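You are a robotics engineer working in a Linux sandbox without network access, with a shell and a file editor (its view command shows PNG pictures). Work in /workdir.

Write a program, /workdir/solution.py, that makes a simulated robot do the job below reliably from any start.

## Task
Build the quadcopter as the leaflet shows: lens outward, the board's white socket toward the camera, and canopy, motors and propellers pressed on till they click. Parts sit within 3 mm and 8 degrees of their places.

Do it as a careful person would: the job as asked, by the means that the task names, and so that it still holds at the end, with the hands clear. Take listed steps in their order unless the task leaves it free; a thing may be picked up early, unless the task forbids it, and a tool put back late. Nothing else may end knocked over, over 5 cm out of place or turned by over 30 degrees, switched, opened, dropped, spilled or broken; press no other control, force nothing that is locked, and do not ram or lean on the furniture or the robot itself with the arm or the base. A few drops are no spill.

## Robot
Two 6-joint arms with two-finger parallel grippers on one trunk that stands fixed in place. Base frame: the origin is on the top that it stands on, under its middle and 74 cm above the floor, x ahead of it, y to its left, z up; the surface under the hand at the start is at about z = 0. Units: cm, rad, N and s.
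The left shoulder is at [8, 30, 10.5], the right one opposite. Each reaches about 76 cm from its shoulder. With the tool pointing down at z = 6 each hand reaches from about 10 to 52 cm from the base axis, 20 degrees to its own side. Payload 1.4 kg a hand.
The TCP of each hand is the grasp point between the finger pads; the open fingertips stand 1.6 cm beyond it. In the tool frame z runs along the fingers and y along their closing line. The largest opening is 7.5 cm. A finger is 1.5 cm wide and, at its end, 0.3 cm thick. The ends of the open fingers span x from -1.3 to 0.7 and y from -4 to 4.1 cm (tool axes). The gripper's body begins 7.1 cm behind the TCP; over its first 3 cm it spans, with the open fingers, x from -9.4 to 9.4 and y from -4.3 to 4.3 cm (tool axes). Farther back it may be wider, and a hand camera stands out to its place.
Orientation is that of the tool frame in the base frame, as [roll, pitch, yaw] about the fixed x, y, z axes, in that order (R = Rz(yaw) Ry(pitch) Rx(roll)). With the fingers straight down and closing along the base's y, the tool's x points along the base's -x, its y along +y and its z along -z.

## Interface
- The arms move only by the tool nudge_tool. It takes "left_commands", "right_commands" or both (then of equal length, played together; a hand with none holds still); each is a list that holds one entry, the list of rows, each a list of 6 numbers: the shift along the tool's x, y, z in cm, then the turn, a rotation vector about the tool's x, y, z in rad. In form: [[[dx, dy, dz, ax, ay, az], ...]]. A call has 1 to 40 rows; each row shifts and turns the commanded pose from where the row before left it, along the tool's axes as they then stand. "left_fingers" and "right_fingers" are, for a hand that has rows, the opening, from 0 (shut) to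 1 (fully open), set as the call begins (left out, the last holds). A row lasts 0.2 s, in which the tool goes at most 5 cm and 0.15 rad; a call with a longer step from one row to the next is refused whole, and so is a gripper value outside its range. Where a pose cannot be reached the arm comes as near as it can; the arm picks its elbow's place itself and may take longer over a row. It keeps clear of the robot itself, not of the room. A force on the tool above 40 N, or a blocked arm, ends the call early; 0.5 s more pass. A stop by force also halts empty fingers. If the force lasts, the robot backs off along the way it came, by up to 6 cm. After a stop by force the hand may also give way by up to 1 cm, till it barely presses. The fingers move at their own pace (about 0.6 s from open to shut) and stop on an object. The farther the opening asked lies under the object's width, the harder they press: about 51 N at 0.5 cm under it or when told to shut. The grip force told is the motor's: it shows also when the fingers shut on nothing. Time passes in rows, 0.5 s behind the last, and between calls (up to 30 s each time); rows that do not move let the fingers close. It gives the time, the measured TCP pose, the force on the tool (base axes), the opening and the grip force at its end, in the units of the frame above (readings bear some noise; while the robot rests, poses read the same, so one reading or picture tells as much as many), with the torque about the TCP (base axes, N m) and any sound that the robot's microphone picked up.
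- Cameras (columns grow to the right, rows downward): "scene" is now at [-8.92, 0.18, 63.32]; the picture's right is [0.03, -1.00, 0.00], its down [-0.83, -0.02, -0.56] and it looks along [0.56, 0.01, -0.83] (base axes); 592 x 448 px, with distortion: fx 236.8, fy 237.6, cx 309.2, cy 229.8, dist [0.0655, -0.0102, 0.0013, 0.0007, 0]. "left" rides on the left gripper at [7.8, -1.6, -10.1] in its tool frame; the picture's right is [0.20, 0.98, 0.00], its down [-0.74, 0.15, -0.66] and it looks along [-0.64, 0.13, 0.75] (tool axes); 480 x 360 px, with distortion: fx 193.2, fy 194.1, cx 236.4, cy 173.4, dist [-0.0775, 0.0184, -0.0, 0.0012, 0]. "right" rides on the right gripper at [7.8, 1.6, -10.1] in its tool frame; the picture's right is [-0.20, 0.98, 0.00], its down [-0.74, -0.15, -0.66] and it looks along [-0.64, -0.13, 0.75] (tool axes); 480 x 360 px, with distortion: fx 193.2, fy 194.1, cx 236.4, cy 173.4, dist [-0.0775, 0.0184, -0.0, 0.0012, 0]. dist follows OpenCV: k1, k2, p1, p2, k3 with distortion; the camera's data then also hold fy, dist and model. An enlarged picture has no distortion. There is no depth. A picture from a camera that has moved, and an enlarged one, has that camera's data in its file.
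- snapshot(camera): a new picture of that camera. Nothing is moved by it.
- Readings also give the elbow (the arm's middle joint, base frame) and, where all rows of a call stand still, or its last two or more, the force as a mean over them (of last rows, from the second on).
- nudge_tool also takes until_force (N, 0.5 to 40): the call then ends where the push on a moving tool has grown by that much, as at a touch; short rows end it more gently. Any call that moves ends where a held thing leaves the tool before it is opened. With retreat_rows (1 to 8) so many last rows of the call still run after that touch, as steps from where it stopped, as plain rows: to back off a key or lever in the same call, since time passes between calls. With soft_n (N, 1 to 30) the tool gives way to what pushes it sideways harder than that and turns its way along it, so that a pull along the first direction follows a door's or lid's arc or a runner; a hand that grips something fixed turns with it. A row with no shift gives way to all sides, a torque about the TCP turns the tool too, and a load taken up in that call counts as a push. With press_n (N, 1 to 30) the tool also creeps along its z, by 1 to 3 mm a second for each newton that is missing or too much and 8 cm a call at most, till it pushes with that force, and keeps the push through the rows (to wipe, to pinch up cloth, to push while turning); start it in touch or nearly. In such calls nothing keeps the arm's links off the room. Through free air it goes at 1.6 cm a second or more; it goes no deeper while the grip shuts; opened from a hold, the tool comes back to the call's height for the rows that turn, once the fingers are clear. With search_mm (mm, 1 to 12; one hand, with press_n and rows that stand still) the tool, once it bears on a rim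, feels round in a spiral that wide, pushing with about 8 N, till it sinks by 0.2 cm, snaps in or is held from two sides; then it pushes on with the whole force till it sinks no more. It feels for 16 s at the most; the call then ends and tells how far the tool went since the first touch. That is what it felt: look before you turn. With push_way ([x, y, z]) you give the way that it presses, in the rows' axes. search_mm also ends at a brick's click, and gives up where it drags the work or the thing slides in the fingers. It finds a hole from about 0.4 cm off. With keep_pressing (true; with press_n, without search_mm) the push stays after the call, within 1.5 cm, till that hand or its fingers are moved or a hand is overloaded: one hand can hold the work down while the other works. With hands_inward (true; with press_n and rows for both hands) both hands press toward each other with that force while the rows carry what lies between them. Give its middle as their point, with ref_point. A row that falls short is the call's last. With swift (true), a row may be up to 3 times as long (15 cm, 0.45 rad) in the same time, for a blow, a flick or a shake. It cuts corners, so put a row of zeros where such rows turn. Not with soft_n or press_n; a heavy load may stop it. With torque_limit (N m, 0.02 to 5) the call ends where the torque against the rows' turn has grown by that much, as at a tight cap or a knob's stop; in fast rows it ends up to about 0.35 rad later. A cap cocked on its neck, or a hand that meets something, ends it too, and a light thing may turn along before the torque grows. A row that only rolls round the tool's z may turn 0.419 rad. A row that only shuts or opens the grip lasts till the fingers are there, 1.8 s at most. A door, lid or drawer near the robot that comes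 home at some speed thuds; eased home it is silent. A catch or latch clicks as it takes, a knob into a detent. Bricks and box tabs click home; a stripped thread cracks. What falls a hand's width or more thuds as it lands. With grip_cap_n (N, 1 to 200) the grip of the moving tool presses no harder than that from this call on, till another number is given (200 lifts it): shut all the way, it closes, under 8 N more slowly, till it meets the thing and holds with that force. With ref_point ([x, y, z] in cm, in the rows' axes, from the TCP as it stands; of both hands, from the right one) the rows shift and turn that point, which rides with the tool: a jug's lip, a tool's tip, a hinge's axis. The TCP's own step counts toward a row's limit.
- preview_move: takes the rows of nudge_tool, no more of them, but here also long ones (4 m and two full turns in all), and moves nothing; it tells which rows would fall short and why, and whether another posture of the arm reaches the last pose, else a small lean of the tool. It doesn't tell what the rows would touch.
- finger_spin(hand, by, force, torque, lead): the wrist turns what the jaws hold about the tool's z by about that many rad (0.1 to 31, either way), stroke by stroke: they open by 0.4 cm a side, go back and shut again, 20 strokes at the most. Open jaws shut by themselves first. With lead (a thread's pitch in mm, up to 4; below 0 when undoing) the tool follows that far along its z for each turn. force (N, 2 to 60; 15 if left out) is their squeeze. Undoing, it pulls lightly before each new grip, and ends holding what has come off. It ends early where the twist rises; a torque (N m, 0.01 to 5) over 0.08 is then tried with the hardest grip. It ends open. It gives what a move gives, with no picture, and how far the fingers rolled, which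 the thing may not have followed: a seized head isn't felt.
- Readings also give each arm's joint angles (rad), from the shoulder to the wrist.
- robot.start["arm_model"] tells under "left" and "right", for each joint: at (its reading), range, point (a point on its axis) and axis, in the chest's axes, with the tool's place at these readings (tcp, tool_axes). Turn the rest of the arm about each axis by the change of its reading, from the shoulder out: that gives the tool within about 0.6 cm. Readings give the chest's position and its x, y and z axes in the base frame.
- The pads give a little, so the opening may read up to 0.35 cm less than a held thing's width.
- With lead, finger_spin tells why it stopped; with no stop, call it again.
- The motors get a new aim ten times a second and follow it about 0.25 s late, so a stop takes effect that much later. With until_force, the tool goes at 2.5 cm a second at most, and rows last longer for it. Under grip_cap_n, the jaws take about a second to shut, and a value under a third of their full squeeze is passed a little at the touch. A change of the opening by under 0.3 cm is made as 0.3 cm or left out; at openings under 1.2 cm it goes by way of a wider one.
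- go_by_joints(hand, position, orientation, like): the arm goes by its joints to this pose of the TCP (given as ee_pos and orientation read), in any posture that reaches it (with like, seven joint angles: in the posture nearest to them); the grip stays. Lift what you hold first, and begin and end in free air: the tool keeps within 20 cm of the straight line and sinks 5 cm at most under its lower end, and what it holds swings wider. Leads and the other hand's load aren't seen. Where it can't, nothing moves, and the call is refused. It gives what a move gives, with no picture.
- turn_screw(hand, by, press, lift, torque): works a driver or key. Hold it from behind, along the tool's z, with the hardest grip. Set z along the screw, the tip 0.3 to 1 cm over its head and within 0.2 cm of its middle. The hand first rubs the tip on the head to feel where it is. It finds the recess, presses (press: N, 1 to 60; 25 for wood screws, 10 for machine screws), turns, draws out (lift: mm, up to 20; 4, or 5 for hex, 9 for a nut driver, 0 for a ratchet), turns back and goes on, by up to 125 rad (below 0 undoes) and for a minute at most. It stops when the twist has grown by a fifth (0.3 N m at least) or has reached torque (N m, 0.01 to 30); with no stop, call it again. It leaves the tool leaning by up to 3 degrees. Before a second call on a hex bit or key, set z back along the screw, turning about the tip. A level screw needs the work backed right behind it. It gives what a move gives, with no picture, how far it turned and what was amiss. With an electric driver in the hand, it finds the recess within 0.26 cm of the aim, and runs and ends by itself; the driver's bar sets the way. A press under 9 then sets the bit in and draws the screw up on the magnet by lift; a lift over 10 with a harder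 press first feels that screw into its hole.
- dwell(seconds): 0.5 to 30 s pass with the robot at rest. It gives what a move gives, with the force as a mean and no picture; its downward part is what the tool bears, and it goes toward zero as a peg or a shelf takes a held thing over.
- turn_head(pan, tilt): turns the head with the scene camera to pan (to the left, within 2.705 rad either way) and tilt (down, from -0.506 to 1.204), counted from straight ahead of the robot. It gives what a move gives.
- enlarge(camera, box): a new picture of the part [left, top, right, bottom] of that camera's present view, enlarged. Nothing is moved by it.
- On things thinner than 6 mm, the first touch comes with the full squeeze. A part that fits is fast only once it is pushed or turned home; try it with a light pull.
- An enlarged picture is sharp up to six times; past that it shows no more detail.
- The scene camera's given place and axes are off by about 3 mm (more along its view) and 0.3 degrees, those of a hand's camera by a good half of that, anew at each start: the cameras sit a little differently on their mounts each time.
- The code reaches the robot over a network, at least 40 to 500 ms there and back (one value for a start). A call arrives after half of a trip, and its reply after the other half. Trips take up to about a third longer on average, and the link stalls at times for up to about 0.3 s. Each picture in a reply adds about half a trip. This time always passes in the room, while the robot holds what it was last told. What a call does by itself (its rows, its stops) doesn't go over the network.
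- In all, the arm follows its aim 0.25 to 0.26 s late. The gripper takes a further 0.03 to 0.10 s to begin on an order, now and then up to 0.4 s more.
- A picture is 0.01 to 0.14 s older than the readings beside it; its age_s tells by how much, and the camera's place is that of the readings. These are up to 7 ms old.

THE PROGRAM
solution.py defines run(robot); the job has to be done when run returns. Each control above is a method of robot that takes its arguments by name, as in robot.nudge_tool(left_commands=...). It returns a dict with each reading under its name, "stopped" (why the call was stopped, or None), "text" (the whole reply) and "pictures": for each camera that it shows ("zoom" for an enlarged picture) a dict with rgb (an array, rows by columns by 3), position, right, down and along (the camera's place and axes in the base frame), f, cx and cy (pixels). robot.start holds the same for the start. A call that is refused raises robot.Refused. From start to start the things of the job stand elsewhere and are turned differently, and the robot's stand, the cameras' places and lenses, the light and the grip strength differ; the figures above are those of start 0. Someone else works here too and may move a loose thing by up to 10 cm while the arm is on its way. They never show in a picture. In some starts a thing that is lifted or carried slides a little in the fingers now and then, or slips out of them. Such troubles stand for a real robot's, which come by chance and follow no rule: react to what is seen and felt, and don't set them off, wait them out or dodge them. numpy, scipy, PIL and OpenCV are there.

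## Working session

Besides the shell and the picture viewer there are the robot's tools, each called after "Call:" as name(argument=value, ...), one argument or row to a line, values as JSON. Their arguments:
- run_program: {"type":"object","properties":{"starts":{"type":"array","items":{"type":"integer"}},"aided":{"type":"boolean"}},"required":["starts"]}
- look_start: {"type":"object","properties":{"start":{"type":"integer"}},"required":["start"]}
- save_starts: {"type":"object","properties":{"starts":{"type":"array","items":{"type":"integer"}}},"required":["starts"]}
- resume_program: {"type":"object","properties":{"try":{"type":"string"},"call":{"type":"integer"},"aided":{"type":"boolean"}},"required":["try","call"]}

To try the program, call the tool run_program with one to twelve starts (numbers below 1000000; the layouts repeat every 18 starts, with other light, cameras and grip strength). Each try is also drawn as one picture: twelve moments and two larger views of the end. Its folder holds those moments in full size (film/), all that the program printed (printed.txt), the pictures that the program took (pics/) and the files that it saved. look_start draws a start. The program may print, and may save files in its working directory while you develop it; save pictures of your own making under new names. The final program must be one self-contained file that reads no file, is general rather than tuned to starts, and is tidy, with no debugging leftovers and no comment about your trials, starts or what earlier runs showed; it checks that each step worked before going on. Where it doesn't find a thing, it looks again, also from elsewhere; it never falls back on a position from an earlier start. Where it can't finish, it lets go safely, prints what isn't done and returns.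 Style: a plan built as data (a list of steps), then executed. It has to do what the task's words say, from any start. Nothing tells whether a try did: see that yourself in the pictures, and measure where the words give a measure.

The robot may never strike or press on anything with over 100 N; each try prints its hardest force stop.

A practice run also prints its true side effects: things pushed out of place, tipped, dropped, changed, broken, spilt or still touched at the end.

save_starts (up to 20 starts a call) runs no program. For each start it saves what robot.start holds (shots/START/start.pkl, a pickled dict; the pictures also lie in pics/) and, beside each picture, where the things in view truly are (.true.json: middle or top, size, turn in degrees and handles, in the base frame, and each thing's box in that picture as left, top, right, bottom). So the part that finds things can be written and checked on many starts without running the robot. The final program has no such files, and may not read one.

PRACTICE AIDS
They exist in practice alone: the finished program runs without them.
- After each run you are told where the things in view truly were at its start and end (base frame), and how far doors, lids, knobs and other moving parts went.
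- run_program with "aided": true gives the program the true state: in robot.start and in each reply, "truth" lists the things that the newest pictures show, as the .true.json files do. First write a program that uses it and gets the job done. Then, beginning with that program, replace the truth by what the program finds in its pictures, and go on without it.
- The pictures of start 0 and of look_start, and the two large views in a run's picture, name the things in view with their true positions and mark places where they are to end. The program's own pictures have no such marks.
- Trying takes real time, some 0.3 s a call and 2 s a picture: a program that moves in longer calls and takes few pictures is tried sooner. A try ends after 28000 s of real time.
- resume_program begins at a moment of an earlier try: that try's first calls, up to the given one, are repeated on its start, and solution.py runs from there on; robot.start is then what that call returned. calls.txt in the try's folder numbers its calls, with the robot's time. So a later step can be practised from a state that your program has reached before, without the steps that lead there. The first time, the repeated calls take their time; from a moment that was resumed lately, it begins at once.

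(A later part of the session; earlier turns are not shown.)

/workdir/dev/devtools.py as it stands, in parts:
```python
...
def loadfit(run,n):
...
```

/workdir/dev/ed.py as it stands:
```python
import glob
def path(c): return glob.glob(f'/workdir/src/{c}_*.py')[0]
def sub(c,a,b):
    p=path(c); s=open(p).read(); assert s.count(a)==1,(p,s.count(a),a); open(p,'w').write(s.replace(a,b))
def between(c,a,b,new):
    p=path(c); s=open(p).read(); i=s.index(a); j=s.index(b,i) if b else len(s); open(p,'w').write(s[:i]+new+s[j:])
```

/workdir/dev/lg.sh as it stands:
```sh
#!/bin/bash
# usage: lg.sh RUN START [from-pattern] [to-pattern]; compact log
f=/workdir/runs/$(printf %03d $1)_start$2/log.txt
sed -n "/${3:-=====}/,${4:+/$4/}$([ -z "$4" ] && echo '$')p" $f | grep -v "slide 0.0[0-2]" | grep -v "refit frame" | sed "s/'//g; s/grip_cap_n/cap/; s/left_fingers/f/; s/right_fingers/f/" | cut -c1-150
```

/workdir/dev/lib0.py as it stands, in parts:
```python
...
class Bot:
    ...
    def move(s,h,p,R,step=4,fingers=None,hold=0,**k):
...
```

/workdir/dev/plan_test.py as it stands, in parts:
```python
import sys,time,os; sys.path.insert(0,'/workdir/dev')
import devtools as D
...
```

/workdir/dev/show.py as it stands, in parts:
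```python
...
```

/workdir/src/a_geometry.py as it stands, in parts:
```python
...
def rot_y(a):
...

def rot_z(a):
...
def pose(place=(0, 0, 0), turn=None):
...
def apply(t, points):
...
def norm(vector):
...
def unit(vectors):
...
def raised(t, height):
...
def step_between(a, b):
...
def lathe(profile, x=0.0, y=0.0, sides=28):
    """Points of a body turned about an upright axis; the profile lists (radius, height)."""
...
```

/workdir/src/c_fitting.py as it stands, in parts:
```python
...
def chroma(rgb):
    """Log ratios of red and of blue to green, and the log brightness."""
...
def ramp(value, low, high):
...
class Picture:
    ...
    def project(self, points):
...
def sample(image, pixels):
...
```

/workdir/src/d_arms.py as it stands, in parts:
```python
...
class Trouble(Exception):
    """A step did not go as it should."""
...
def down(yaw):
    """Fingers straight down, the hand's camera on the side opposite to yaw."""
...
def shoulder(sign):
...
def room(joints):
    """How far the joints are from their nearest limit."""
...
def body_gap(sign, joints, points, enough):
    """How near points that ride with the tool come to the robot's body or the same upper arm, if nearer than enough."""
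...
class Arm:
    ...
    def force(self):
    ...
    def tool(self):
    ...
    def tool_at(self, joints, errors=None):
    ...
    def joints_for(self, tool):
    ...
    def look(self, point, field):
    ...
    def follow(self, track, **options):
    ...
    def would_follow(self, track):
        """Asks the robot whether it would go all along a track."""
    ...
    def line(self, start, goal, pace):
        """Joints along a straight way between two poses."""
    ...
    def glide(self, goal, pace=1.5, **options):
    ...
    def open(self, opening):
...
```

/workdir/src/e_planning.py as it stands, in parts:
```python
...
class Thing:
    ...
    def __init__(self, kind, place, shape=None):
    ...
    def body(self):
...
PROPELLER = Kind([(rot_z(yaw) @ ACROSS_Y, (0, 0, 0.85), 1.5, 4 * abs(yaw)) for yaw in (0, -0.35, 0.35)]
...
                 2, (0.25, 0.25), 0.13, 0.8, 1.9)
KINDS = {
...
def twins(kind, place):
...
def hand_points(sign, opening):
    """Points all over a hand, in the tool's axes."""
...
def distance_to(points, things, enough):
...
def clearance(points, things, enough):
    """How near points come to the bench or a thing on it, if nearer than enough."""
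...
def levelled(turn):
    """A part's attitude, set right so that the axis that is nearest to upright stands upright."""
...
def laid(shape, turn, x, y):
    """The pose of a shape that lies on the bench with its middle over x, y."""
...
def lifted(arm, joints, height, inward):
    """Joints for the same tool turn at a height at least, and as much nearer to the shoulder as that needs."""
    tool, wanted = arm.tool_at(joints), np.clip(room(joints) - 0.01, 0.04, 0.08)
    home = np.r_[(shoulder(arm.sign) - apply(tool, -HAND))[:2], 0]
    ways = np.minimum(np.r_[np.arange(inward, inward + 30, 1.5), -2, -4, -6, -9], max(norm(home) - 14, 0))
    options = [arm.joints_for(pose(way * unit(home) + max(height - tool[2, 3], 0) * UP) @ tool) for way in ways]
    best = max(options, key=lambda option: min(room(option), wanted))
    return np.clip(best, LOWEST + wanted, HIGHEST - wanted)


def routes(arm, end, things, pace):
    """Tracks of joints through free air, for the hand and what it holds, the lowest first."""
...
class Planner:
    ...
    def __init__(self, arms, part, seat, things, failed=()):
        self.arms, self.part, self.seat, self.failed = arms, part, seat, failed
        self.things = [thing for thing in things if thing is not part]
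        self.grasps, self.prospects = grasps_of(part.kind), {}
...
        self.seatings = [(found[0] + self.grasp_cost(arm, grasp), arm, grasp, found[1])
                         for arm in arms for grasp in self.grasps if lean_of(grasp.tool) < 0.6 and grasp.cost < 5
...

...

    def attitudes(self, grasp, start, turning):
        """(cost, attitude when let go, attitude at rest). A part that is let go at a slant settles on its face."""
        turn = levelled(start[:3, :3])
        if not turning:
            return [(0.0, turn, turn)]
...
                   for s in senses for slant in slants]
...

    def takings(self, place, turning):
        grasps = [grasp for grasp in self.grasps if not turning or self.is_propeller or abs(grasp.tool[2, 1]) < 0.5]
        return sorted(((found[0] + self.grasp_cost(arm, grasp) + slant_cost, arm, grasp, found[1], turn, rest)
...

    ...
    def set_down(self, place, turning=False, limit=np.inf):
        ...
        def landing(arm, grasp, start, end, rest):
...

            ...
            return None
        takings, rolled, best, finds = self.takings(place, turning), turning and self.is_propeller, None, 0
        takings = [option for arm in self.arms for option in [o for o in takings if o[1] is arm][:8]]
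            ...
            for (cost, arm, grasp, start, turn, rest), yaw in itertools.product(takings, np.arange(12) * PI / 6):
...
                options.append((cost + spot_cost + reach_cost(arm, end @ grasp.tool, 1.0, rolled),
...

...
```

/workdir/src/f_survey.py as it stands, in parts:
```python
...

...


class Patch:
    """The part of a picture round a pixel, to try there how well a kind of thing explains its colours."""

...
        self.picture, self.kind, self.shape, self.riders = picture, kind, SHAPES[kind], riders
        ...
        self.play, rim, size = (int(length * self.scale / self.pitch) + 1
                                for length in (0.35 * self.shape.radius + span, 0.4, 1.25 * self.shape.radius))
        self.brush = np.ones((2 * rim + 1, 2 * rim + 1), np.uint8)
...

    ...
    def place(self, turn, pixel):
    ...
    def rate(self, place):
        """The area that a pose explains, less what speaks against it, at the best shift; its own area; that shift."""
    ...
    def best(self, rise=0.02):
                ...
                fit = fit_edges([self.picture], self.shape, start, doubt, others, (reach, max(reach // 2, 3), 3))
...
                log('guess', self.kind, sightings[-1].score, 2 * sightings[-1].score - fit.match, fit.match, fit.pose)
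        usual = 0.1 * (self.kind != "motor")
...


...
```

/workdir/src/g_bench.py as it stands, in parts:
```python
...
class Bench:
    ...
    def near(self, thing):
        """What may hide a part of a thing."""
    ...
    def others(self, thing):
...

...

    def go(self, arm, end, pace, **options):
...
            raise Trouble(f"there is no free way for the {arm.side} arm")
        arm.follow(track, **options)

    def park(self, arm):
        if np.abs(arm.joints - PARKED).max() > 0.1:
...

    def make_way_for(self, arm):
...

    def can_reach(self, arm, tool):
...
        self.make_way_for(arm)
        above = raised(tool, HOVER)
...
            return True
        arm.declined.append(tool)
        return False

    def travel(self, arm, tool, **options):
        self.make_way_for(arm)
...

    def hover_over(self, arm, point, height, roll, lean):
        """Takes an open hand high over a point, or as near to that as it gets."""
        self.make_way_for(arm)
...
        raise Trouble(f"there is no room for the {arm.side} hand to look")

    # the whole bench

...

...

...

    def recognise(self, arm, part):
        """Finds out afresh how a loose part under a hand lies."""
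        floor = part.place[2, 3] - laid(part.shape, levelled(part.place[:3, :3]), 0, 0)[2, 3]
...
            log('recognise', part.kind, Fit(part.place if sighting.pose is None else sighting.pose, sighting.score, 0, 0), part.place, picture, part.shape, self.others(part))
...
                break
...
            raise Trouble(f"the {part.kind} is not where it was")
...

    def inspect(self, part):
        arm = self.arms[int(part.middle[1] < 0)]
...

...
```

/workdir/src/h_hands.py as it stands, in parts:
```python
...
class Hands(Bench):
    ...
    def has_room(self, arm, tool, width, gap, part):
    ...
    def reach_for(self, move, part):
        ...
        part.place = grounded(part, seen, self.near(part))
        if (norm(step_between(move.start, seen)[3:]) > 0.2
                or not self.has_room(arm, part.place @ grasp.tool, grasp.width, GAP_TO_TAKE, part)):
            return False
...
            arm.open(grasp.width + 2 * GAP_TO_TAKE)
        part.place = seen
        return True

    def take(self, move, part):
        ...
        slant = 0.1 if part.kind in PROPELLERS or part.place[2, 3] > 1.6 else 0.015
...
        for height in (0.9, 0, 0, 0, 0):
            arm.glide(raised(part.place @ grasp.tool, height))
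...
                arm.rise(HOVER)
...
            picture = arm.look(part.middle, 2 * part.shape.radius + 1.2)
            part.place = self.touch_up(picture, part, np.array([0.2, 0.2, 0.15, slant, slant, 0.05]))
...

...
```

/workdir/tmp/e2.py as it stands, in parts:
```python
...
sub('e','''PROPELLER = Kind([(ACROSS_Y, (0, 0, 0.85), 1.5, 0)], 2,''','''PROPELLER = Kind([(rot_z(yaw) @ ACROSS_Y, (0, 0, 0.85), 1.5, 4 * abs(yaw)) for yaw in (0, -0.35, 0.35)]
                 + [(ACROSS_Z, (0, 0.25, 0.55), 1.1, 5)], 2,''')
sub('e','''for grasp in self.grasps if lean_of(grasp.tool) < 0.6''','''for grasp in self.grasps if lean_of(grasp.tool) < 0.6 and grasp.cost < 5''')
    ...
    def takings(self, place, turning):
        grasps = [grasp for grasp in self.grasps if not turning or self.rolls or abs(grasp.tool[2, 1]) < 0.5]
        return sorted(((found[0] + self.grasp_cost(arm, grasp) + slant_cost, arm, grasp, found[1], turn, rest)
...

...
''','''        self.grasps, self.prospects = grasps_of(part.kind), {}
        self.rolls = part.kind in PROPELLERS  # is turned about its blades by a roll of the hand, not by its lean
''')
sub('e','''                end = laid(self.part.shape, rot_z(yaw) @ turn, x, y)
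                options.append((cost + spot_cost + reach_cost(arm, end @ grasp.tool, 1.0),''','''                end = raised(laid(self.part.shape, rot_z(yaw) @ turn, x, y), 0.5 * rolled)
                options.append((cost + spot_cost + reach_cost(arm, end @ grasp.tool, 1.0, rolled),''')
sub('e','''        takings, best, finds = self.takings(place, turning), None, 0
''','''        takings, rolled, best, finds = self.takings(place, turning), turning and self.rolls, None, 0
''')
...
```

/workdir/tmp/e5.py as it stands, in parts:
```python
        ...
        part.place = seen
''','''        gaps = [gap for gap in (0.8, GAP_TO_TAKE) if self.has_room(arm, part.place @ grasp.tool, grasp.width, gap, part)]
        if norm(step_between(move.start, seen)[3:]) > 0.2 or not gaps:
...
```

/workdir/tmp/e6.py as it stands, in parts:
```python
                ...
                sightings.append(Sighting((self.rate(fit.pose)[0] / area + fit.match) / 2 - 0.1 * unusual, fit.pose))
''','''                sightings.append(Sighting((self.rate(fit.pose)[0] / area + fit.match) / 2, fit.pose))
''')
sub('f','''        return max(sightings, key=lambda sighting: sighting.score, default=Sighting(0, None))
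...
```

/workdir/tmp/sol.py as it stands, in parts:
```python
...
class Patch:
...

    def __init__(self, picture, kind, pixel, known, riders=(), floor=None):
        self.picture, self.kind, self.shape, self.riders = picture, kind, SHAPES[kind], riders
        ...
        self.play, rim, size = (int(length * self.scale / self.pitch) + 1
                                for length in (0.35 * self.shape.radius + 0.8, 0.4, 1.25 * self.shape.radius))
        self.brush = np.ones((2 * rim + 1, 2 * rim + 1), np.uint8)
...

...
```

```bash
cd /workdir; cat > tmp/e1.py <<'E'
import sys; sys.path.insert(0,'/workdir/dev')
from ed import *
sub('e',"min(room(joints) - 0.01, 0.08)","np.clip(room(joints) - 0.01, 0.04, 0.08)")
sub('e',"+ [(ACROSS_Z, (0, 0.25, 0.55), 1.1, 5)], 2,","+ [(ACROSS_Z, (0, 0.55, 0.55), 1.1, 5), (ACROSS_Y, (0, 0, 0.3), 1.5, 5)],\n                 2,")
between('e',"    def attitudes(self","    def takings(",'''    def attitudes(self, grasp, start, turning):
        """(cost, attitude when let go, attitude at rest). A part that is let go at a slant settles on its face."""
        turn = levelled(start[:3, :3])
        if not turning:
            return [(0.0, turn, turn)]
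        axis, angle, slants = turn @ grasp.tool[:3, 1], PI / 2, (0.1, 0.2, 0.3, 0.4)
        if self.is_propeller and turn[2, 2] < -0.5:  # is stood on the tip of a blade, and topples
            angle, slants = PI, (1.33, 1.43)
        elif self.is_propeller:  # is turned about its blades, by a roll of the hand
            axis, slants = turn[:, 0], (0.6, 0.66)
        senses = [s for s in (-1, 1) if (rot(s * angle * axis) @ turn)[2, 2] > turn[2, 2] + 0.5]
        options = [(12 * (slant ** 2 - slants[0] ** 2), rot(s * (angle - slant) * axis) @ turn, rot(s * angle * axis) @ turn)
                   for s in senses for slant in slants]
        return [o for o in options if (o[1] @ grasp.tool[:3, :3])[2, 2] < (-0.45 if self.is_propeller else -0.7)]

''')
sub('e',"        self.rolls = part.kind in PROPELLERS  # is turned about its blades by a roll of the hand, not by its lean\n","        self.is_propeller = part.kind in PROPELLERS\n")
sub('e',"if not turning or self.rolls or abs","if not turning or self.is_propeller or abs")
sub('e',"turning and self.rolls, None, 0","turning and self.is_propeller, None, 0")
sub('e',"end = raised(laid(self.part.shape, rot_z(yaw) @ turn, x, y), 0.5 * rolled)","end = raised(laid(self.part.shape, rot_z(yaw) @ turn, x, y), 0.3 * rolled)")

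sub('f','''class Patch:
''','''def wrong_face(picture, place):
    """From 0 to 1, how far the face that a propeller's hub shows belies a pose: only its underside has a dark bore."""
    view = unit(picture.pose[:3, 3] - place[:3, 3]) @ place[:3, 2]
    spots = (picture.project(apply(place, lathe([(radius, 1.1 * (view > 0))], sides=12))) for radius in (0.1, 0.55))
    middle, ring = (np.median(sample(picture.chroma[2], pixels[None])) for pixels in spots)
    log('bore', view, ring - middle)
    return float(abs(ramp(ring - middle, 0.15, 0.4) - (view < 0)) * ramp(abs(view), 0.3, 0.5))


class Patch:
''')
sub('f',"def __init__(self, picture, kind, pixel, known, riders=(), floor=None):","def __init__(self, picture, kind, pixel, known, riders=(), floor=None, span=0.8):")
sub('f',"(0.35 * self.shape.radius + 0.8, 0.4,","(0.35 * self.shape.radius + span, 0.4,")
sub('f','''                sightings.append(Sighting((self.rate(fit.pose)[0] / area + fit.match) / 2, fit.pose))
''','''                belied = 0.25 * wrong_face(self.picture, fit.pose) if self.kind in PROPELLERS else 0
                sightings.append(Sighting((self.rate(fit.pose)[0] / area + fit.match) / 2 - belied, fit.pose))
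''')

between('g',"    def go(self","    def park(",'''    def agreed_way(self, arm, end, pace, then=()):
        """A way through free air to some joints that the robot agrees to: it keeps a margin of its own to its body."""
        tracks = itertools.islice(routes(arm, end, self.things, pace), 4)
        return next((track for track in tracks if arm.would_follow([*track, *then])), None)

    def go(self, arm, end, pace, **options):
        track = self.agreed_way(arm, end, pace) or next(itertools.islice(routes(arm, end, self.things, pace), 3, None), None)
        if not track:
            raise Trouble(f"there is no free way for the {arm.side} arm")
        arm.follow(track, **options)

''')
sub('g','''        track = self.agreed_way(arm, end, pace) or next(itertools.islice(routes(arm, end, self.things, pace), 3, None), None)
''','''        track = self.agreed_way(arm, end, pace) or next(routes(arm, end, self.things, pace), None)
''')
between('g',"    def can_reach(","    def travel(",'''    def can_reach(self, arm, tool):
        """Tells whether the robot would come down to a pose."""
        self.make_way_for(arm)
        above = raised(tool, HOVER)
        if self.agreed_way(arm, arm.joints_for(above), 4.5, arm.line(above, raised(tool, -0.3), 1.5)):
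            return True
        arm.declined.append(tool)
        return False

''')
between('g',"    def hover_over(","    # the whole bench",'''    def hover_over(self, arm, point, height, roll, lean):
        """Takes an open hand high over a point, or as near to that as it gets."""
        self.make_way_for(arm)
        azimuth, hand = np.arctan2(*(point[:2] - shoulder(arm.sign)[:2])[::-1]), hand_points(arm.sign, 7.5)
        for inward, rise, twist in itertools.product((0, 4, 8), (0, 5, 10), (0, 0.7, -0.7)):
            turn = down(azimuth + roll + twist) @ rot_y(lean)
            view = lifted(arm, arm.joints_for(pose(point + 3 * turn[:, 0] + height * UP, turn)), height + rise, inward)
            if min(clearance(apply(arm.tool_at(view), hand), self.things, 2) - 1.5, body_gap(arm.sign, view, hand, 1)) > 0:
                if track := self.agreed_way(arm, view, 4.5):
                    return arm.follow(track, opening=7.5)
        raise Trouble(f"there is no room for the {arm.side} hand to look")

''')
between('g',"    def recognise(","    def inspect(",'''    def recognise(self, arm, part):
        """Finds out afresh how a loose part under a hand lies."""
        floor = part.place[2, 3] - laid(part.shape, levelled(part.place[:3, :3]), 0, 0)[2, 3]
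        best = Sighting(0.4, None)
        for span in (0.8, 3.0):
            picture = arm.look(part.middle, 2 * (part.shape.radius + span) + 2.4)
            sighting = Patch(picture, part.kind, picture.project(part.middle), self.near(part), (), floor, span).best(0.3)
            log('recognise', part.kind, Fit(part.place if sighting.pose is None else sighting.pose, sighting.score, 0, 0), part.place, picture, part.shape, self.others(part))
            if sighting.score > best.score + 0.1 * (best.pose is not None):
                best = sighting
            if best.score > 0.5:
                break
        if best.pose is None:
            raise Trouble(f"the {part.kind} is not where it was")
        return min(twins(part.kind, best.pose), key=lambda twin: norm(step_between(part.place, twin)[3:]))

''')
between('h',"        gaps = [gap for gap in (0.8","        part.place = seen\n",'''        if (norm(step_between(move.start, seen)[3:]) > 0.2
                or not self.has_room(arm, part.place @ grasp.tool, grasp.width, GAP_TO_TAKE, part)):
            return False
        if not all(self.has_room(arm, place @ grasp.tool, grasp.width, 1.05, part) for place in (move.start, part.place)):
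            arm.open(grasp.width + 2 * GAP_TO_TAKE)
''')
sub('h','''        for height in (0.9, 0, 0, 0, 0):
            arm.glide(raised(part.place @ grasp.tool, height))
''','''        free = arm.force[2]
        for height in (0.9, 0, 0, 0, 0):
            arm.glide(raised(part.place @ grasp.tool, height))
            if arm.force[2] - free > 14:
                arm.rise(HOVER)
                raise Trouble(f"a finger came down on something beside the {part.kind}")
''')
E
python3 tmp/e1.py; cat dev/rematch.py; cat dev/plan_test.py; cat dev/st.sh
```

```text
import sys,re; sys.path.insert(0,'/workdir/dev')
from devtools import *
from collections import defaultdict
cv2.setNumThreads(1)
res=defaultdict(list); rng=np.random.default_rng(0)
for f in sorted(glob.glob(f'/workdir/runs/{int(sys.argv[1]):03d}_*/log.txt')):
    for n,tag,kind,m in re.findall(r'#(\d+) (\w+) (\w+) m([\d.]+)',open(f).read()):
        if kind not in sys.argv[2].split() or tag not in('load','touch','refit','find'): continue
        p,d=loadfit(f.split('/')[-2],int(n)); sh=SHAPES[kind]
        a=fit_edges([p],sh,d['fit'],np.array([.1,.1,.1,.01,.01,.01]),d['others'],(5,3))
        ang=rng.uniform(0,7); sft=(p.pose[:3,0]*np.cos(ang)+p.pose[:3,1]*np.sin(ang))*0.25
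        b=fit_edges([p],sh,pose(sft)@d['fit'],np.array([.001]*6),d['others'],(3,))
        res[kind,tag].append((a.match,b.match,norm(p.project(apply(a.pose,sh.middle))-p.project(apply(d['fit'],sh.middle)))/p.scale(d['fit'][:3,3])))
for k,v in sorted(res.items()):
    v=np.array(v); print(k,len(v),'right',np.percentile(v[:,0],[0,10,50]).round(2),'wrong',np.percentile(v[:,1],[50,90,100]).round(2),'moved',np.percentile(v[:,2],[50,100]))
import sys,time,os; sys.path.insert(0,'/workdir/dev')
import devtools as D
from devtools import *
cv2.setNumThreads(1)
D.log=lambda *a: None
STOCK=Counter(step.arguments[0] for step in PLAN if step.action is Job.build)
class R: start={}
def layout(s):
    f=f'/workdir/tmp/lay{s}.pkl'
    if not os.path.exists(f):
        d=pickle.load(open(f'/workdir/tmp/mos{s}.pkl','rb')); p=balanced(d['m'])
        b=Job.__new__(Job); b.stock=STOCK; b.things=[]; b.frame=None; b.arms=[]; b.overview=lambda:p
        b.look_over(); pickle.dump([(t.kind,t.place) for t in b.things if t.kind!='fence'],open(f,'wb'))
    things=[Thing(k,T) for k,T in pickle.load(open(f,'rb')) if k!='robot']
    return things+[Thing('fence',pose(),fence(things))]
def one(s,only=None):
    things=layout(s); arms=[Arm(R,side,None) for side in SIDES]
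    fr=[t for t in things if t.kind=='frame'][0]; t0=time.time(); out=[]
    for st in PLAN:
        if st.action is not Job.build: continue
        kind,seat=st.arguments[0],pose(st.arguments[1])
        c=[t for t in things if t.kind==kind and t.seat is None]
        if not c: out.append(kind[:3]+' missing'); continue
        p=min(c,key=lambda t:(not is_upright(t.place),norm(t.middle-apply(fr.place,seat[:3,3])))); o=kind[:3]
        for n in range(5):
            m=Planner(arms,p,fr.place@seat,things).next_move()
            if m is None: o+=' NONE(%.0f,%.0f)'%tuple(p.middle[:2]); break
            o+=' %s%s%.0f/%.0f[%.0f]'%(m.arm.side[0].upper(),'' if m.rest is None else '~',np.degrees(lean_of(m.start@m.grasp.tool)),np.degrees(lean_of(m.end@m.grasp.tool)),m.cost)
            p.place=m.end if m.rest is None else m.rest
            if m.rest is None: break
        p.place=fr.place@seat; p.seat=seat; out.append(o)
    return '%d (%.0f,%.0f) %.0fs '%(s%18,*fr.place[:2,3],time.time()-t0)+'; '.join(out)
if __name__=='__main__':
    from multiprocessing import Pool
    for r in Pool(2).imap(one,[18+int(a) for a in sys.argv[1:]] or range(18,36)): print(r,flush=True)
OMP_NUM_THREADS=1 OPENBLAS_NUM_THREADS=1 python3 dev/survey_test.py $2 | python3 -c "
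import sys,re
for l in sys.stdin:
    p=l.strip().split('|'); print(p[0],'|'.join(x for x in p[1:] if x[:3] in 'ext MIS $1'.split() or x[:2]=='!!'))"
```

```bash
cd /workdir; nproc; cat > tmp/b1.py <<'E'
import sys,re; sys.path.insert(0,'/workdir/dev')
import devtools as D
from devtools import *
cv2.setNumThreads(1)
out=[]
D.log=lambda *a: out.append(a)
vals=[]
for f in sorted(glob.glob('/workdir/runs/02[3-6]_*/log.txt')):
    for n,tag,kind,m in re.findall(r'#(\d+) (\w+) (\w+) m([\d.]+)',open(f).read()):
        if kind not in PROPELLERS or tag!='recognise' or float(m)<.4: continue
        p,d=loadfit(f.split('/')[-2],int(n)); out.clear(); w=wrong_face(p,d['fit']); vals.append(out[0][2])
        if w>0 or out[0][2]>.08: print(f[14:25],n,m,'view %.2f dark %.2f'%out[0][1:],w)
print(len(vals),np.percentile(vals,[0,10,50,80]))
E
python3 tmp/b1.py; (time bash dev/st.sh "ora blu") 2>&1 | cut -c1-170
```

```text
2
026_start58 219 0.91 view 0.91 dark 1.22 1.0
026_start58 259 0.92 view 0.86 dark 1.09 1.0
026_start58 274 0.85 view 0.87 dark 1.40 1.0
026_start58 282 0.92 view 0.90 dark 1.07 1.0
026_start58 295 0.83 view 0.93 dark 1.39 1.0
026_start58 314 0.94 view 0.88 dark 1.10 1.0
67 [-0.256 -0.01  -0.001  0.012]
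multiprocessing.pool.RemoteTraceback: 
"""
Traceback (most recent call last):
  File "/workdir/dev/survey_test.py", line 27, in one
    alt=[.5*(g[3]+g[4]) for g in G if norm(g[5][:3,3]-x.pose[:3,3])<4 and min(norm(rotvec(g[5][:3,:3]@rot_z(2*PI*k/per)@x.pose[:3,:3].T)) for k in range(per))>0.6]
                                           ~^^^
IndexError: tuple index out of range
"""

The above exception was the direct cause of the following exception:

Traceback (most recent call last):
  File "/workdir/dev/survey_test.py", line 33, in <module>
    for r in Pool(2).imap(one,list(map(int,sys.argv[1:])) or range(18,36)): print(r,flush=True)
             ~~~~~~~~~~~~^^^^^^^^^^^^^^^^^^^^^^^^^^^^^^^^^^^^^^^^^^^^^^^^^
IndexError: tuple index out of range

real	0m6.175s
user	0m11.464s
sys	0m0.407s
```

```bash
cd /workdir; sed -i "/log('bore'/d" src/f_survey.py; sed -i 's/ramp(ring - middle, 0.15, 0.4)/ramp(ring - middle, 0.2, 0.5)/' src/f_survey.py; (time bash dev/st.sh "ora") 2>&1 | cut -c1-150; time python3 dev/plan_test.py 4 9 15 | cut -c1-400
```

```text
18 9s leaf [0.2 0.4 0.3] !!ora 0.5 16 s0.86 m0.32
19 8s leaf [-0.2 -0.4  0.3] ora 0.6 1 s0.85 m0.35
20 9s leaf [ 0.4 -0.1 -0.7] ora 0.2 1 s0.88 m0.34
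21 8s leaf [ 0.2 -0.2  0.4] ora 0.4 1 s0.91 m0.34
22 9s leaf [ 1.   0.2 -0. ] ora 0.6 1 s0.69 m0.02
23 10s leaf [ 0.8 -0.4  0.2] ora 0.7 2 s0.85 m0.29
24 11s leaf [ 0.5 -0.6  0.5] ora 0.5 1 s0.85 m0.31
25 10s leaf [ 0.9 -0.2 -0.2] ora 0.6 2 s0.89 m0.31
26 9s leaf [ 0.2  0.3 -0. ] ora 0.3 1 s0.82 m0.32
27 8s leaf [ 1.1  0.1 -0.1] ora 0.7 1 s0.86 m0.32
28 10s leaf [-0.   0.5 -0.1] !!pla 1.2 0 s0.67 m0.67|ora 1.0 1 s0.86 m0.34
29 8s leaf [ 0.7  0.3 -0.3] ora 0.4 1 s0.88 m0.34
30 9s leaf [ 0.6  0.1 -0.2] ora 0.7 2 s0.83 m0.32
31 8s leaf [ 0.   0.4 -0.3] ora 0.6 2 s0.91 m0.32
32 14s leaf [-0.4  0.2 -0.2] ora 1.0 4 s0.86 m0.34
33 10s leaf [ 0.8  0.4 -0.1] ora 0.7 1 s0.89 m0.35
34 8s leaf [0.8 0.  0.2] ora 0.4 1 s0.84 m0.37
35 9s leaf [ 0.8 -0.5 -0.2] ora 0.8 1 s0.88 m0.32

real	1m26.017s
user	2m43.721s
sys	0m1.157s
4 (18,-9) 6s bat L6/6[3]; boa L0/0[3]; can R0/0[1]; cam R0/0[1]; mot R~36/37[7] R0/0[1]; mot R~42/37[7] L0/0[1]; mot R~24/43[12] L0/0[1]; mot L~42/37[7] R6/6[1]; ora R1/0[3]; blu R1/0[3]; ora R~3/56[15] R0/0[3]; blu R6/6[6]
9 (18,2) 6s bat L6/6[2]; boa L0/0[3]; can R0/0[2]; cam L18/18[5]; mot R~30/37[10] R0/0[1]; mot R~30/37[9] R6/6[1]; mot R~36/37[7] R0/0[1]; mot L~24/43[11] L0/0[1]; ora R1/0[10]; blu R1/0[7]; ora R0/0[3]; blu R6/6[4]
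15 (39,8) 12s bat L6/6[2]; boa L6/6[4]; can R24/24[4]; cam R30/30[7]; mot L~42/37[7] L12/12[2]; mot L~6/6[9] L~42/37[6] L6/6[1]; mot R~36/37[8] L0/0[1]; mot L~30/43[10] L0/0[1]; ora L5/6[5]; blu L5/0[4]; ora R23/24[10]; blu L1/0[3]
real	0m17.976s
user	0m24.456s
sys	0m0.056s
```

```bash
cd /workdir; ls runs/026_start58/ | head -30 | tr '\n' ' '; cat > dev/rs.sh <<'E'
#!/bin/bash
# usage: rs.sh RUN_DIR CALL [last]
cat > /workdir/solution.py <<X
import os; os.environ['OMP_NUM_THREADS']=os.environ['OPENBLAS_NUM_THREADS']='1'
import sys; sys.path.insert(0,'/workdir/dev')
def run(robot):
    import harness; harness.go(robot,'/workdir/runs/$1/state_$2.pkl',${3:-99})
X
ls /workdir/runs/$1/state_$2.pkl
E
chmod +x dev/rs.sh; dev/rs.sh 026_start58 492 14; sed -n 490,494p runs/026_start58/calls.txt | cut -c1-120
```

```text
calls.txt film film.png fits log.txt pics printed.txt solution.py state_0.pkl state_112.pkl state_148.pkl state_16.pkl state_187.pkl state_245.pkl state_29.pkl state_301.pkl state_361.pkl state_417.pkl state_42.pkl state_453.pkl state_492.pkl state_79.pkl /workdir/runs/026_start58/state_492.pkl
490 726.1 s nudge_tool
491 726.6 s enlarge
492 727.3 s enlarge
493 729.5 s nudge_tool
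494 730.0 s preview_move
```

Call:
resume_program(
  try="026_start58",
  call=492,
)

```text
start 58: the program ran to its end; ended at 993 s after 232 calls; force stops 0; side effects: none; picture: runs/027_start58/film.png
truly, at the start (base frame, cm): quadcopter frame middle [18.0, -9.3, 2.0], turned 98.0 degrees; flight battery middle [40.2, 20.0, 0.8], turned -148.0 degrees; flight board middle [37.7, 8.6, 1.9], turned -61.0 degrees; flight camera middle [28.3, 4.4, 1.2], turned -114.0 degrees; quadcopter motor middle [11.0, 2.6, 0.9], turned -41.0 degrees; quadcopter motor middle [45.1, 10.7, 0.9], turned -150.0 degrees; quadcopter motor middle [21.8, 5.9, 0.9], turned 174.0 degrees; quadcopter motor middle [35.3, -0.2, 0.9], turned 175.0 degrees; blue propeller middle [44.5, -15.4, 0.6], turned 122.0 degrees; orange propeller middle [31.9, -13.0, 0.6], turned -85.0 degrees; blue propeller middle [49.8, -43.1, 0.6], turned -14.0 degrees; white canopy middle [40.7, -29.2, 1.3], turned -64.0 degrees; propeller board middle [23.1, -34.1, 0.8], turned -64.0 degrees; board rest middle [37.7, 8.6, 0.7], turned -61.0 degrees; quadcopter leaflet middle [60.9, -10.0, 13.3], turned -90.0 degrees; scrap tray middle [18.8, 56.5, 1.1], turned -90.0 degrees
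truly, at the end (base frame, cm): quadcopter frame middle [18.2, -9.3, 2.0], turned 96.0 degrees; flight battery middle [18.2, -9.3, 2.4], turned -84.0 degrees; flight board middle [18.2, -9.3, 4.1], turned 96.0 degrees; flight camera middle [23.3, -8.7, 2.8], turned 96.0 degrees; quadcopter motor middle [11.4, -3.7, 3.1], turned 38.0 degrees; quadcopter motor middle [12.7, -16.1, 3.1], turned 96.0 degrees; quadcopter motor middle [23.7, -2.5, 3.1], turned 121.0 degrees; quadcopter motor middle [25.0, -14.8, 3.1], turned 132.0 degrees; orange propeller middle [22.9, -47.8, 0.8], turned -9.0 degrees; blue propeller middle [23.7, -2.5, 4.4], turned -84.0 degrees; orange propeller middle [25.0, -14.8, 4.4], turned -84.0 degrees; blue propeller middle [49.8, -43.1, 0.6], turned -14.0 degrees; white canopy middle [18.2, -9.3, 4.5], turned 6.0 degrees; propeller board middle [23.0, -34.0, 0.8], turned -64.0 degrees; board rest middle [37.7, 8.6, 0.7], turned -61.0 degrees; scrap tray middle [18.8, 56.5, 1.1], turned -90.0 degrees
rear left propeller: a finger came down on something beside the orange
rear left propeller: a finger came down on something beside the orange
rear left propeller: a finger came down on something beside the orange
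rear left propeller: a finger came down on something beside the orange
rear left propeller: a finger came down on something beside the orange
rear left propeller: a finger came down on something beside the orange
rear left propeller: a finger came down on something beside the orange
rear left propeller: a finger came down on something beside the orange
FAILED rear left propeller
calls 724 clock 992.6 wall 388 cpu 37
```

```bash
cd /workdir; ls runs | tail -3; dev/lg.sh 27 58 | grep -v "^guess \(plank\|frame\|blue\)" | head -60
```

```text
026_start65
026_start69
027_start58
===== rear left propeller step 14 call 492 wall 0
MOVE right True 2.15 55.62 14.56
493 t730 R2 {cap: 200, f: 0.36} -> [24.35 -4.55 10.06] F0 -1 -0 w2.69 g0  
497 t735 R15  -> [21.48 -47.16 6.58] F2 -0 1 w2.69 g0  
guess orange 0.64 0.57 0.71 [24.66 -47.71 0.23] yaw172 tilt84
guess orange 0.78 0.71 0.85 [25.11 -46.41 -0.07] yaw-8 tilt95
  #1 recognise orange m0.78 n0 [2.05 0.74 -0.82] [6.60 -3.58 1.81]
room 0.54 0.72
room 0.58 3.04
room 0.54 2.28
499 t738 R4  -> [23.53 -46.88 2.76] F-1 1 0 w2.69 g0  
  #2 touch orange m0.69 n297 [0.13 0.02 -0.22] [0.06 4.69 -0.92]
miss [0.39 0.13 -1.16] [0.21 4.48 -1.36]
501 t740 R1  -> [23.67 -46.75 2.34] F2 -1 19 w2.69 g0  
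502 t742 R3  -> [23.93 -46.94 5.52] F1 -0 -0 w2.69 g0  
Trouble a finger came down on something beside the orange 
503 t743 R2 {cap: 200, f: 0.47} -> [23.91 -46.98 5.57] F-1 1 -0 w3.50 g0  
504 t745 R3  -> [23.96 -46.92 9.44] F-0 -0 -1 w3.50 g0  
506 t748 R9  -> [25.80 -29.87 33.19] F0 -0 1 w3.50 g0  
guess orange 0.61 0.35 0.88 [23.06 -47.15 0.59] yaw-9 tilt88
guess orange 0.70 0.67 0.73 [22.81 -48.53 0.62] yaw171 tilt91
  #3 survey res(37.8,8.8,0.6) fra(18.2,-9.1,2.0) pla(23.1,-33.8,0.7) ora(22.9,-48.0,0.8L) blu(49.7,-42.8,0.6)
MOVE right True 1.82 55.62 14.40
519 t762 R2 {cap: 200, f: 0.36} -> [25.76 -29.89 33.13] F-0 -2 -0 w2.69 g0  
523 t766 R9  -> [21.35 -47.49 6.67] F-1 0 -1 w2.69 g0  
guess orange 0.45 0.35 0.56 [24.54 -47.40 0.82] yaw174 tilt91
guess orange 0.77 0.69 0.84 [25.13 -46.39 -0.01] yaw-8 tilt95
  #4 recognise orange m0.77 n0 [2.32 2.14 -0.79] [13.20 3.95 -177.58]
MOVE right True 19.70 56.47 17.13
525 t769 R2 {cap: 200, f: 0.36} -> [21.34 -47.50 6.65] F-1 -1 0 w2.69 g0  
529 t772 R3  -> [23.48 -46.72 6.49] F1 -0 -0 w2.69 g0  
guess orange 0.75 0.75 0.75 [24.99 -46.19 0.22] yaw-8 tilt96
guess orange 0.57 0.52 0.63 [25.67 -47.77 -1.14] yaw172 tilt86
  #5 recognise orange m0.75 n0 [-0.14 0.19 -0.88] [1.66 7.80 -0.51]
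room 0.64 1.45
room 0.75 1.62
room 0.64 2.76
531 t775 R3  -> [23.47 -46.35 2.99] F-1 -0 1 w2.69 g0  
  #6 touch orange m0.76 n315 [0.12 -0.08 -0.13] [-0.35 -2.29 0.23]
miss [0.10 -0.18 -1.23] [-0.51 -1.63 -0.09]
533 t776 R1  -> [23.55 -46.50 2.05] F-0 -1 21 w2.69 g0  
534 t778 R3  -> [23.64 -46.61 5.46] F0 0 -1 w2.69 g0  
Trouble a finger came down on something beside the orange 
535 t780 R2 {cap: 200, f: 0.47} -> [23.68 -46.63 5.49] F1 1 -0 w3.50 g0  
536 t781 R3  -> [23.67 -46.67 9.41] F-0 0 -1 w3.50 g0  
538 t784 R7  -> [25.77 -29.86 32.91] F0 -1 0 w3.50 g0  
guess orange 0.60 0.36 0.85 [23.06 -47.14 0.59] yaw-9 tilt88
guess orange 0.69 0.67 0.72 [22.81 -48.52 0.64] yaw171 tilt92
  #7 survey res(37.8,8.8,0.6) fra(18.2,-9.1,2.0) pla(23.1,-33.8,0.7) ora(22.9,-48.0,0.8L) blu(49.7,-42.8,0.6)
MOVE right True 19.09 57.52 17.18
551 t798 R2 {cap: 200, f: 0.36} -> [25.73 -29.78 32.97] F0 0 -1 w2.69 g0  
555 t801 R8  -> [20.86 -47.43 6.24] F-1 0 1 w2.69 g0  
guess orange 0.68 0.58 0.79 [25.07 -46.26 0.36] yaw-9 tilt95
guess orange 0.53 0.42 0.64 [24.80 -47.68 0.27] yaw171 tilt82
  #8 recognise orange m0.68 n0 [2.26 2.26 -0.43] [-3.91 6.01 -179.30]
MOVE right True 14.89 57.52 20.46
557 t804 R2 {cap: 200, f: 0.36} -> [20.82 -47.46 6.17] F-0 0 0 w2.69 g0  
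561 t807 R2  -> [23.60 -46.59 6.40] F-1 0 -0 w2.69 g0  
guess orange 0.72 0.69 0.74 [24.95 -46.11 0.10] yaw-8 tilt95
guess orange 0.57 0.46 0.67 [25.85 -47.74 -1.40] yaw172 tilt88
```

```bash
cd /workdir; cat > tmp/e2.py <<'E'
import sys; sys.path.insert(0,'/workdir/dev')
from ed import *
sub('f',"ramp(abs(view), 0.3, 0.5))","ramp(abs(view), 0.6, 0.75))")
between('h',"        if not all(self.has_room(arm, place @ grasp.tool, grasp.width, 1.05","        part.place = seen\n",'''        tips = hand_points(arm.sign, round(arm.width, 1))
        tips, others = tips[tips[:, 2] > 0] + (0, 0, 0.5), [thing for thing in self.things if thing is not part]
        if min(distance_to(apply(place @ grasp.tool, tips), others, 1) for place in (move.start, part.place)) < 0.7:
            arm.open(grasp.width + 2 * GAP_TO_TAKE)
''')
sub('h','''                arm.rise(HOVER)
                raise Trouble(f"a finger came down on something beside the {part.kind}")
''','''                arm.rise(1.2)
                if arm.width < grasp.width + 0.8:
                    raise Trouble(f"a finger came down on something beside the {part.kind}")
                arm.open(grasp.width + 0.6)
''')
E
python3 tmp/e2.py; dev/rs.sh 026_start58 492 15
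```

```text
/workdir/runs/026_start58/state_492.pkl
```

Call:
resume_program(
  try="026_start58",
  call=492,
)

```text
start 58: the program ran to its end; ended at 1653 s after 675 calls; force stops 0; side effects: none; picture: runs/028_start58/film.png
truly, at the start (base frame, cm): quadcopter frame middle [18.0, -9.3, 2.0], turned 98.0 degrees; flight battery middle [40.2, 20.0, 0.8], turned -148.0 degrees; flight board middle [37.7, 8.6, 1.9], turned -61.0 degrees; flight camera middle [28.3, 4.4, 1.2], turned -114.0 degrees; quadcopter motor middle [11.0, 2.6, 0.9], turned -41.0 degrees; quadcopter motor middle [45.1, 10.7, 0.9], turned -150.0 degrees; quadcopter motor middle [21.8, 5.9, 0.9], turned 174.0 degrees; quadcopter motor middle [35.3, -0.2, 0.9], turned 175.0 degrees; blue propeller middle [44.5, -15.4, 0.6], turned 122.0 degrees; orange propeller middle [31.9, -13.0, 0.6], turned -85.0 degrees; blue propeller middle [49.8, -43.1, 0.6], turned -14.0 degrees; white canopy middle [40.7, -29.2, 1.3], turned -64.0 degrees; propeller board middle [23.1, -34.1, 0.8], turned -64.0 degrees; board rest middle [37.7, 8.6, 0.7], turned -61.0 degrees; quadcopter leaflet middle [60.9, -10.0, 13.3], turned -90.0 degrees; scrap tray middle [18.8, 56.5, 1.1], turned -90.0 degrees
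truly, at the end (base frame, cm): quadcopter frame middle [23.7, -11.6, 2.0], turned 125.0 degrees; flight battery middle [23.7, -11.7, 2.4], turned -55.0 degrees; flight camera middle [27.9, -8.7, 2.8], turned 127.0 degrees; quadcopter motor middle [15.0, -10.1, 3.2], turned 26.0 degrees; quadcopter motor middle [22.1, -20.3, 3.1], turned 124.0 degrees; quadcopter motor middle [20.7, 1.9, 0.9], turned 55.0 degrees; quadcopter motor middle [32.3, -13.2, 3.1], turned 161.0 degrees; orange propeller middle [15.0, 7.5, 0.6], turned 66.0 degrees; blue propeller middle [19.7, 2.6, 0.9], turned -125.0 degrees; orange propeller middle [32.3, -13.2, 4.4], turned -55.0 degrees; blue propeller middle [49.8, -43.1, 0.6], turned -14.0 degrees; white canopy middle [23.7, -11.6, 4.5], turned 35.0 degrees; propeller board middle [23.1, -34.1, 0.8], turned -64.0 degrees; board rest middle [37.7, 8.6, 0.7], turned -61.0 degrees; scrap tray middle [18.8, 56.5, 1.1], turned -90.0 degrees
rear left propeller: the orange is not where it was
rear left propeller: no way was found to get the orange to its place
rear left propeller: no way was found to get the orange to its place
rear left propeller: the orange does not click
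rear left propeller: no way was found to get the orange to its place
rear left propeller: no way was found to get the orange to its place
rear left propeller: no way was found to get the orange to its place
rear left propeller: no way was found to get the orange to its place
FAILED rear left propeller
calls 1167 clock 1652.9 wall 1397 cpu 163
```

```bash
cd /workdir; dev/lg.sh 28 58 | grep -v "^guess\|^room\|^slide\|^miss\|^preview" | cut -c1-125 | head -110
```

```text
===== rear left propeller step 14 call 492 wall 0
MOVE right True 2.15 55.62 14.56
493 t730 R2 {cap: 200, f: 0.36} -> [24.34 -4.55 10.04] F-1 -0 0 w2.69 g0  
497 t735 R15  -> [21.46 -47.23 6.60] F1 -0 -0 w2.69 g0  
  #1 recognise orange m0.76 n0 [2.08 0.76 -0.90] [6.62 -5.29 2.09]
499 t738 R2 {cap: 200, f: 0.28} -> [21.43 -47.22 6.58] F0 -0 -0 w2.10 g0  
500 t740 R4  -> [23.65 -46.79 2.69] F-0 -0 0 w2.10 g0  
  #2 touch orange m0.71 n300 [0.22 -0.02 -0.32] [-0.48 4.59 -1.29]
502 t742 R1  -> [23.88 -46.77 1.63] F0 0 8 w2.10 g0  
  #3 touch orange m0.74 n354 [-0.13 0.08 0.23] [0.39 -3.09 1.11]
504 t745 R5 {cap: 35, f: 0.0} -> [23.82 -47.10 1.57] F-0 -0 6 w1.06 g29  
505 t747 R3  -> [24.04 -46.93 5.23] F0 0 -2 w1.06 g28  
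  #4 load orange m0.77 n260 [0.02 -0.19 -0.03] [3.42 3.40 -0.68]
  #5 search orange m0.77 n260 [0.02 -0.19 -0.03] [3.42 3.40 -0.68]
grip [-0.02 -0.17 -0.10 -0.08 0.01 0.00]
508 t753 R19  -> [38.56 -33.04 5.25] F-0 0 0 w1.06 g30  
  #6 load orange m0.78 n258 [-0.02 0.01 0.01] [-0.62 0.58 -2.46]
510 t756 R3 {until_force: 12} -> [38.45 -33.37 1.43] F0 0 0 w1.06 g29  
511 t758 R8 {press_n: 2} -> [38.59 -33.41 0.13] F-1 1 2 w1.06 g29  
landed [0.08 -0.25 -0.83 -0.01 -0.02 -0.01]
512 t760 R2 {cap: 200, f: 0.25} -> [38.73 -33.48 0.42] F0 1 4 w1.85 g0  
513 t762 R7  -> [36.89 -31.92 0.99] F-0 -0 -1 w1.85 g0  
514 t764 R3  -> [36.83 -31.90 4.93] F0 1 -1 w1.85 g0  
  #7 recognise orange m0.28 n0 [6.26 0.37 1.94] [107.50 -91.88 -102.36]
  #8 recognise orange m0.37 n0 [3.80 1.37 3.60] [-75.71 -140.21 -4.28]
Trouble the orange is not where it was 
517 t768 R2 {cap: 200, f: 0.35} -> [36.76 -31.94 4.96] F2 0 -0 w2.66 g0  
518 t770 R7  -> [35.09 -30.66 6.28] F0 -1 -2 w2.66 g0  
519 t772 R3  -> [35.02 -30.57 10.32] F-1 0 -2 w2.66 g0  
521 t775 R11  -> [25.79 -29.92 33.00] F-0 -0 -1 w2.66 g0  
  #9 survey res(37.8,8.8,0.6) fra(18.2,-9.1,2.0) pla(23.1,-33.8,0.7) ora(36.6,-32.0,0.6L) blu(49.7,-42.8,0.6)
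MOVE right True 41.62 56.07 21.40
534 t789 R2 {cap: 200, f: 0.41} -> [25.71 -29.90 33.04] F-0 -0 -1 w3.05 g0  
538 t793 R10  -> [34.85 -33.35 5.39] F0 1 -1 w3.05 g0  
  #10 recognise orange m0.66 n0 [0.62 1.20 -1.57] [-155.35 89.56 2.46]
MOVE right False 1.70 0.01 4.14
540 t796 R2 {cap: 200, f: 0.41} -> [34.84 -33.35 5.37] F-1 1 0 w3.05 g0  
544 t800 R8  -> [36.15 -32.25 6.24] F-1 0 2 w3.05 g0  
  #11 recognise orange m0.83 n0 [0.05 -0.12 0.99] [88.74 154.91 -0.44]
MOVE right True 41.43 56.07 25.66
546 t803 R2 {cap: 200, f: 0.41} -> [36.13 -32.25 6.23] F0 0 1 w3.05 g0  
550 t807 R8  -> [35.84 -32.54 5.41] F0 -0 -0 w3.05 g0  
  #12 recognise orange m0.71 n0 [-0.09 0.20 -1.56] [-155.56 89.03 3.35]
MOVE right False 1.94 0.01 6.62
552 t810 R2 {cap: 200, f: 0.41} -> [35.83 -32.54 5.39] F-1 -0 1 w3.05 g0  
556 t817 R25  -> [36.42 -32.03 6.11] F1 1 1 w3.05 g0  
  #13 recognise orange m0.82 n0 [0.50 0.01 0.93] [-156.08 88.78 3.94]
MOVE right True 42.56 56.07 29.61
558 t820 R2 {cap: 200, f: 0.41} -> [36.42 -32.02 6.10] F-2 -0 1 w3.05 g0  
562 t828 R25  -> [36.35 -32.48 5.36] F1 1 1 w3.05 g0  
  #14 recognise orange m0.76 n0 [-0.52 -0.07 -1.54] [156.04 -88.72 -3.38]
MOVE right False 1.58 0.01 7.60
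564 t830 R2 {cap: 200, f: 0.41} -> [36.34 -32.48 5.34] F-0 -0 -0 w3.05 g0  
568 t834 R9  -> [36.17 -32.04 6.27] F1 -0 1 w3.05 g0  
  #15 recognise orange m0.84 n0 [0.13 -0.04 1.07] [88.66 154.70 -0.92]
MOVE right True 41.32 56.07 30.63
570 t837 R2 {cap: 200, f: 0.41} -> [36.14 -32.04 6.25] F-0 -1 -0 w3.05 g0  
574 t842 R9  -> [35.89 -32.54 5.36] F-1 0 -1 w3.05 g0  
  #16 recognise orange m0.74 n0 [-0.13 0.02 -1.57] [-155.36 89.28 2.48]
MOVE right False 1.71 0.01 8.78
576 t844 R2 {cap: 200, f: 0.41} -> [35.89 -32.52 5.35] F1 -0 1 w3.05 g0  
580 t848 R8  -> [36.08 -32.31 6.25] F-0 -0 1 w3.05 g0  
  #17 recognise orange m0.84 n0 [0.14 -0.13 1.01] [88.61 154.76 -0.67]
MOVE right True 41.45 56.07 33.16
582 t851 R2 {cap: 200, f: 0.41} -> [36.04 -32.27 6.23] F0 0 1 w3.05 g0  
586 t855 R8  -> [35.85 -32.54 5.39] F0 0 2 w3.05 g0  
  #18 recognise orange m0.73 n0 [-0.13 0.20 -1.58] [-155.62 88.96 2.64]
MOVE right False 12.30 12.00 10.61
588 t858 R2 {cap: 200, f: 0.41} -> [35.83 -32.53 5.38] F-0 -0 1 w3.05 g0  
592 t862 R5  -> [36.09 -32.29 5.96] F-0 0 -0 w3.05 g0  
  #19 recognise orange m0.79 n0 [0.07 -0.04 0.98] [88.54 155.53 -0.41]
MOVE right True 41.55 56.07 35.71
594 t865 R2 {cap: 200, f: 0.41} -> [36.09 -32.28 5.96] F-1 0 0 w3.05 g0  
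598 t868 R5  -> [35.75 -32.44 5.34] F1 0 0 w3.05 g0  
  #20 recognise orange m0.72 n0 [-0.05 0.04 -1.56] [-155.93 88.75 3.67]
MOVE right False 1.72 0.01 12.20
600 t871 R2 {cap: 200, f: 0.41} -> [35.73 -32.44 5.33] F0 -1 -0 w3.05 g0  
604 t879 R25  -> [36.52 -32.03 6.25] F-1 -1 1 w3.05 g0  
  #21 recognise orange m0.81 n0 [0.49 -0.04 0.91] [-156.10 88.96 3.16]
Trouble no way was found to get the orange to its place 
606 t881 R2 {cap: 200, f: 0.51} -> [36.49 -32.04 6.18] F-1 1 -1 w3.86 g0  
607 t883 R3  -> [36.56 -32.01 9.95] F-0 0 -0 w3.86 g0  
609 t888 R16  -> [25.76 -29.78 32.99] F-0 -1 -1 w3.86 g0  
  #22 survey res(37.8,8.8,0.6) fra(18.2,-9.1,2.0) pla(23.1,-33.8,0.7) ora(36.6,-32.0,0.6L) blu(49.7,-42.8,0.6)
MOVE right True 41.50 56.07 38.29
622 t901 R2 {cap: 200, f: 0.41} -> [25.71 -29.84 33.05] F0 0 0 w3.05 g0  
626 t906 R10  -> [34.89 -33.63 5.39] F0 0 0 w3.05 g0  
  #23 recognise orange m0.65 n0 [0.68 1.24 -1.54] [-155.05 89.86 2.20]
MOVE right False 1.51 0.01 13.20
628 t908 R2 {cap: 200, f: 0.41} -> [34.88 -33.64 5.34] F0 1 1 w3.05 g0  
632 t913 R9  -> [36.17 -32.12 6.38] F-0 0 1 w3.05 g0  
  #24 recognise orange m0.85 n0 [0.00 -0.13 1.04] [88.92 154.48 -0.38]
MOVE right True 41.47 56.07 40.74
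634 t916 R2 {cap: 200, f: 0.41} -> [36.15 -32.11 6.36] F0 -0 1 w3.05 g0  
638 t920 R9  -> [35.84 -32.50 5.32] F-0 0 0 w3.05 g0  
  #25 recognise orange m0.72 n0 [-0.10 0.17 -1.57] [-155.34 89.42 2.40]
MOVE right False 11.91 12.00 14.66
640 t923 R2 {cap: 200, f: 0.41} -> [35.86 -32.54 5.30] F1 0 0 w3.05 g0  
644 t927 R10  -> [36.40 -32.11 6.52] F1 0 -0 w3.05 g0  
  #26 recognise orange m0.84 n0 [0.06 -0.19 1.07] [88.37 154.50 -0.79]
MOVE right True 41.27 56.07 43.05
646 t931 R2 {cap: 200, f: 0.41} -> [36.38 -32.11 6.51] F-0 0 1 w3.05 g0  
650 t935 R10  -> [35.72 -32.54 5.40] F1 -0 0 w3.05 g0  
  #27 recognise orange m0.73 n0 [-0.07 0.14 -1.59] [-155.55 88.94 1.46]
MOVE right False 18.12 18.00 15.82
652 t938 R2 {cap: 200, f: 0.41} -> [35.73 -32.56 5.39] F0 0 1 w3.05 g0  
656 t941 R4  -> [35.97 -32.22 5.85] F-1 -0 0 w3.05 g0  
  #28 recognise orange m0.79 n0 [0.11 0.02 0.96] [89.15 156.02 -0.08]
MOVE right True 41.87 56.07 45.85
658 t944 R2 {cap: 200, f: 0.41} -> [35.95 -32.27 5.87] F-1 0 -0 w3.05 g0  
```

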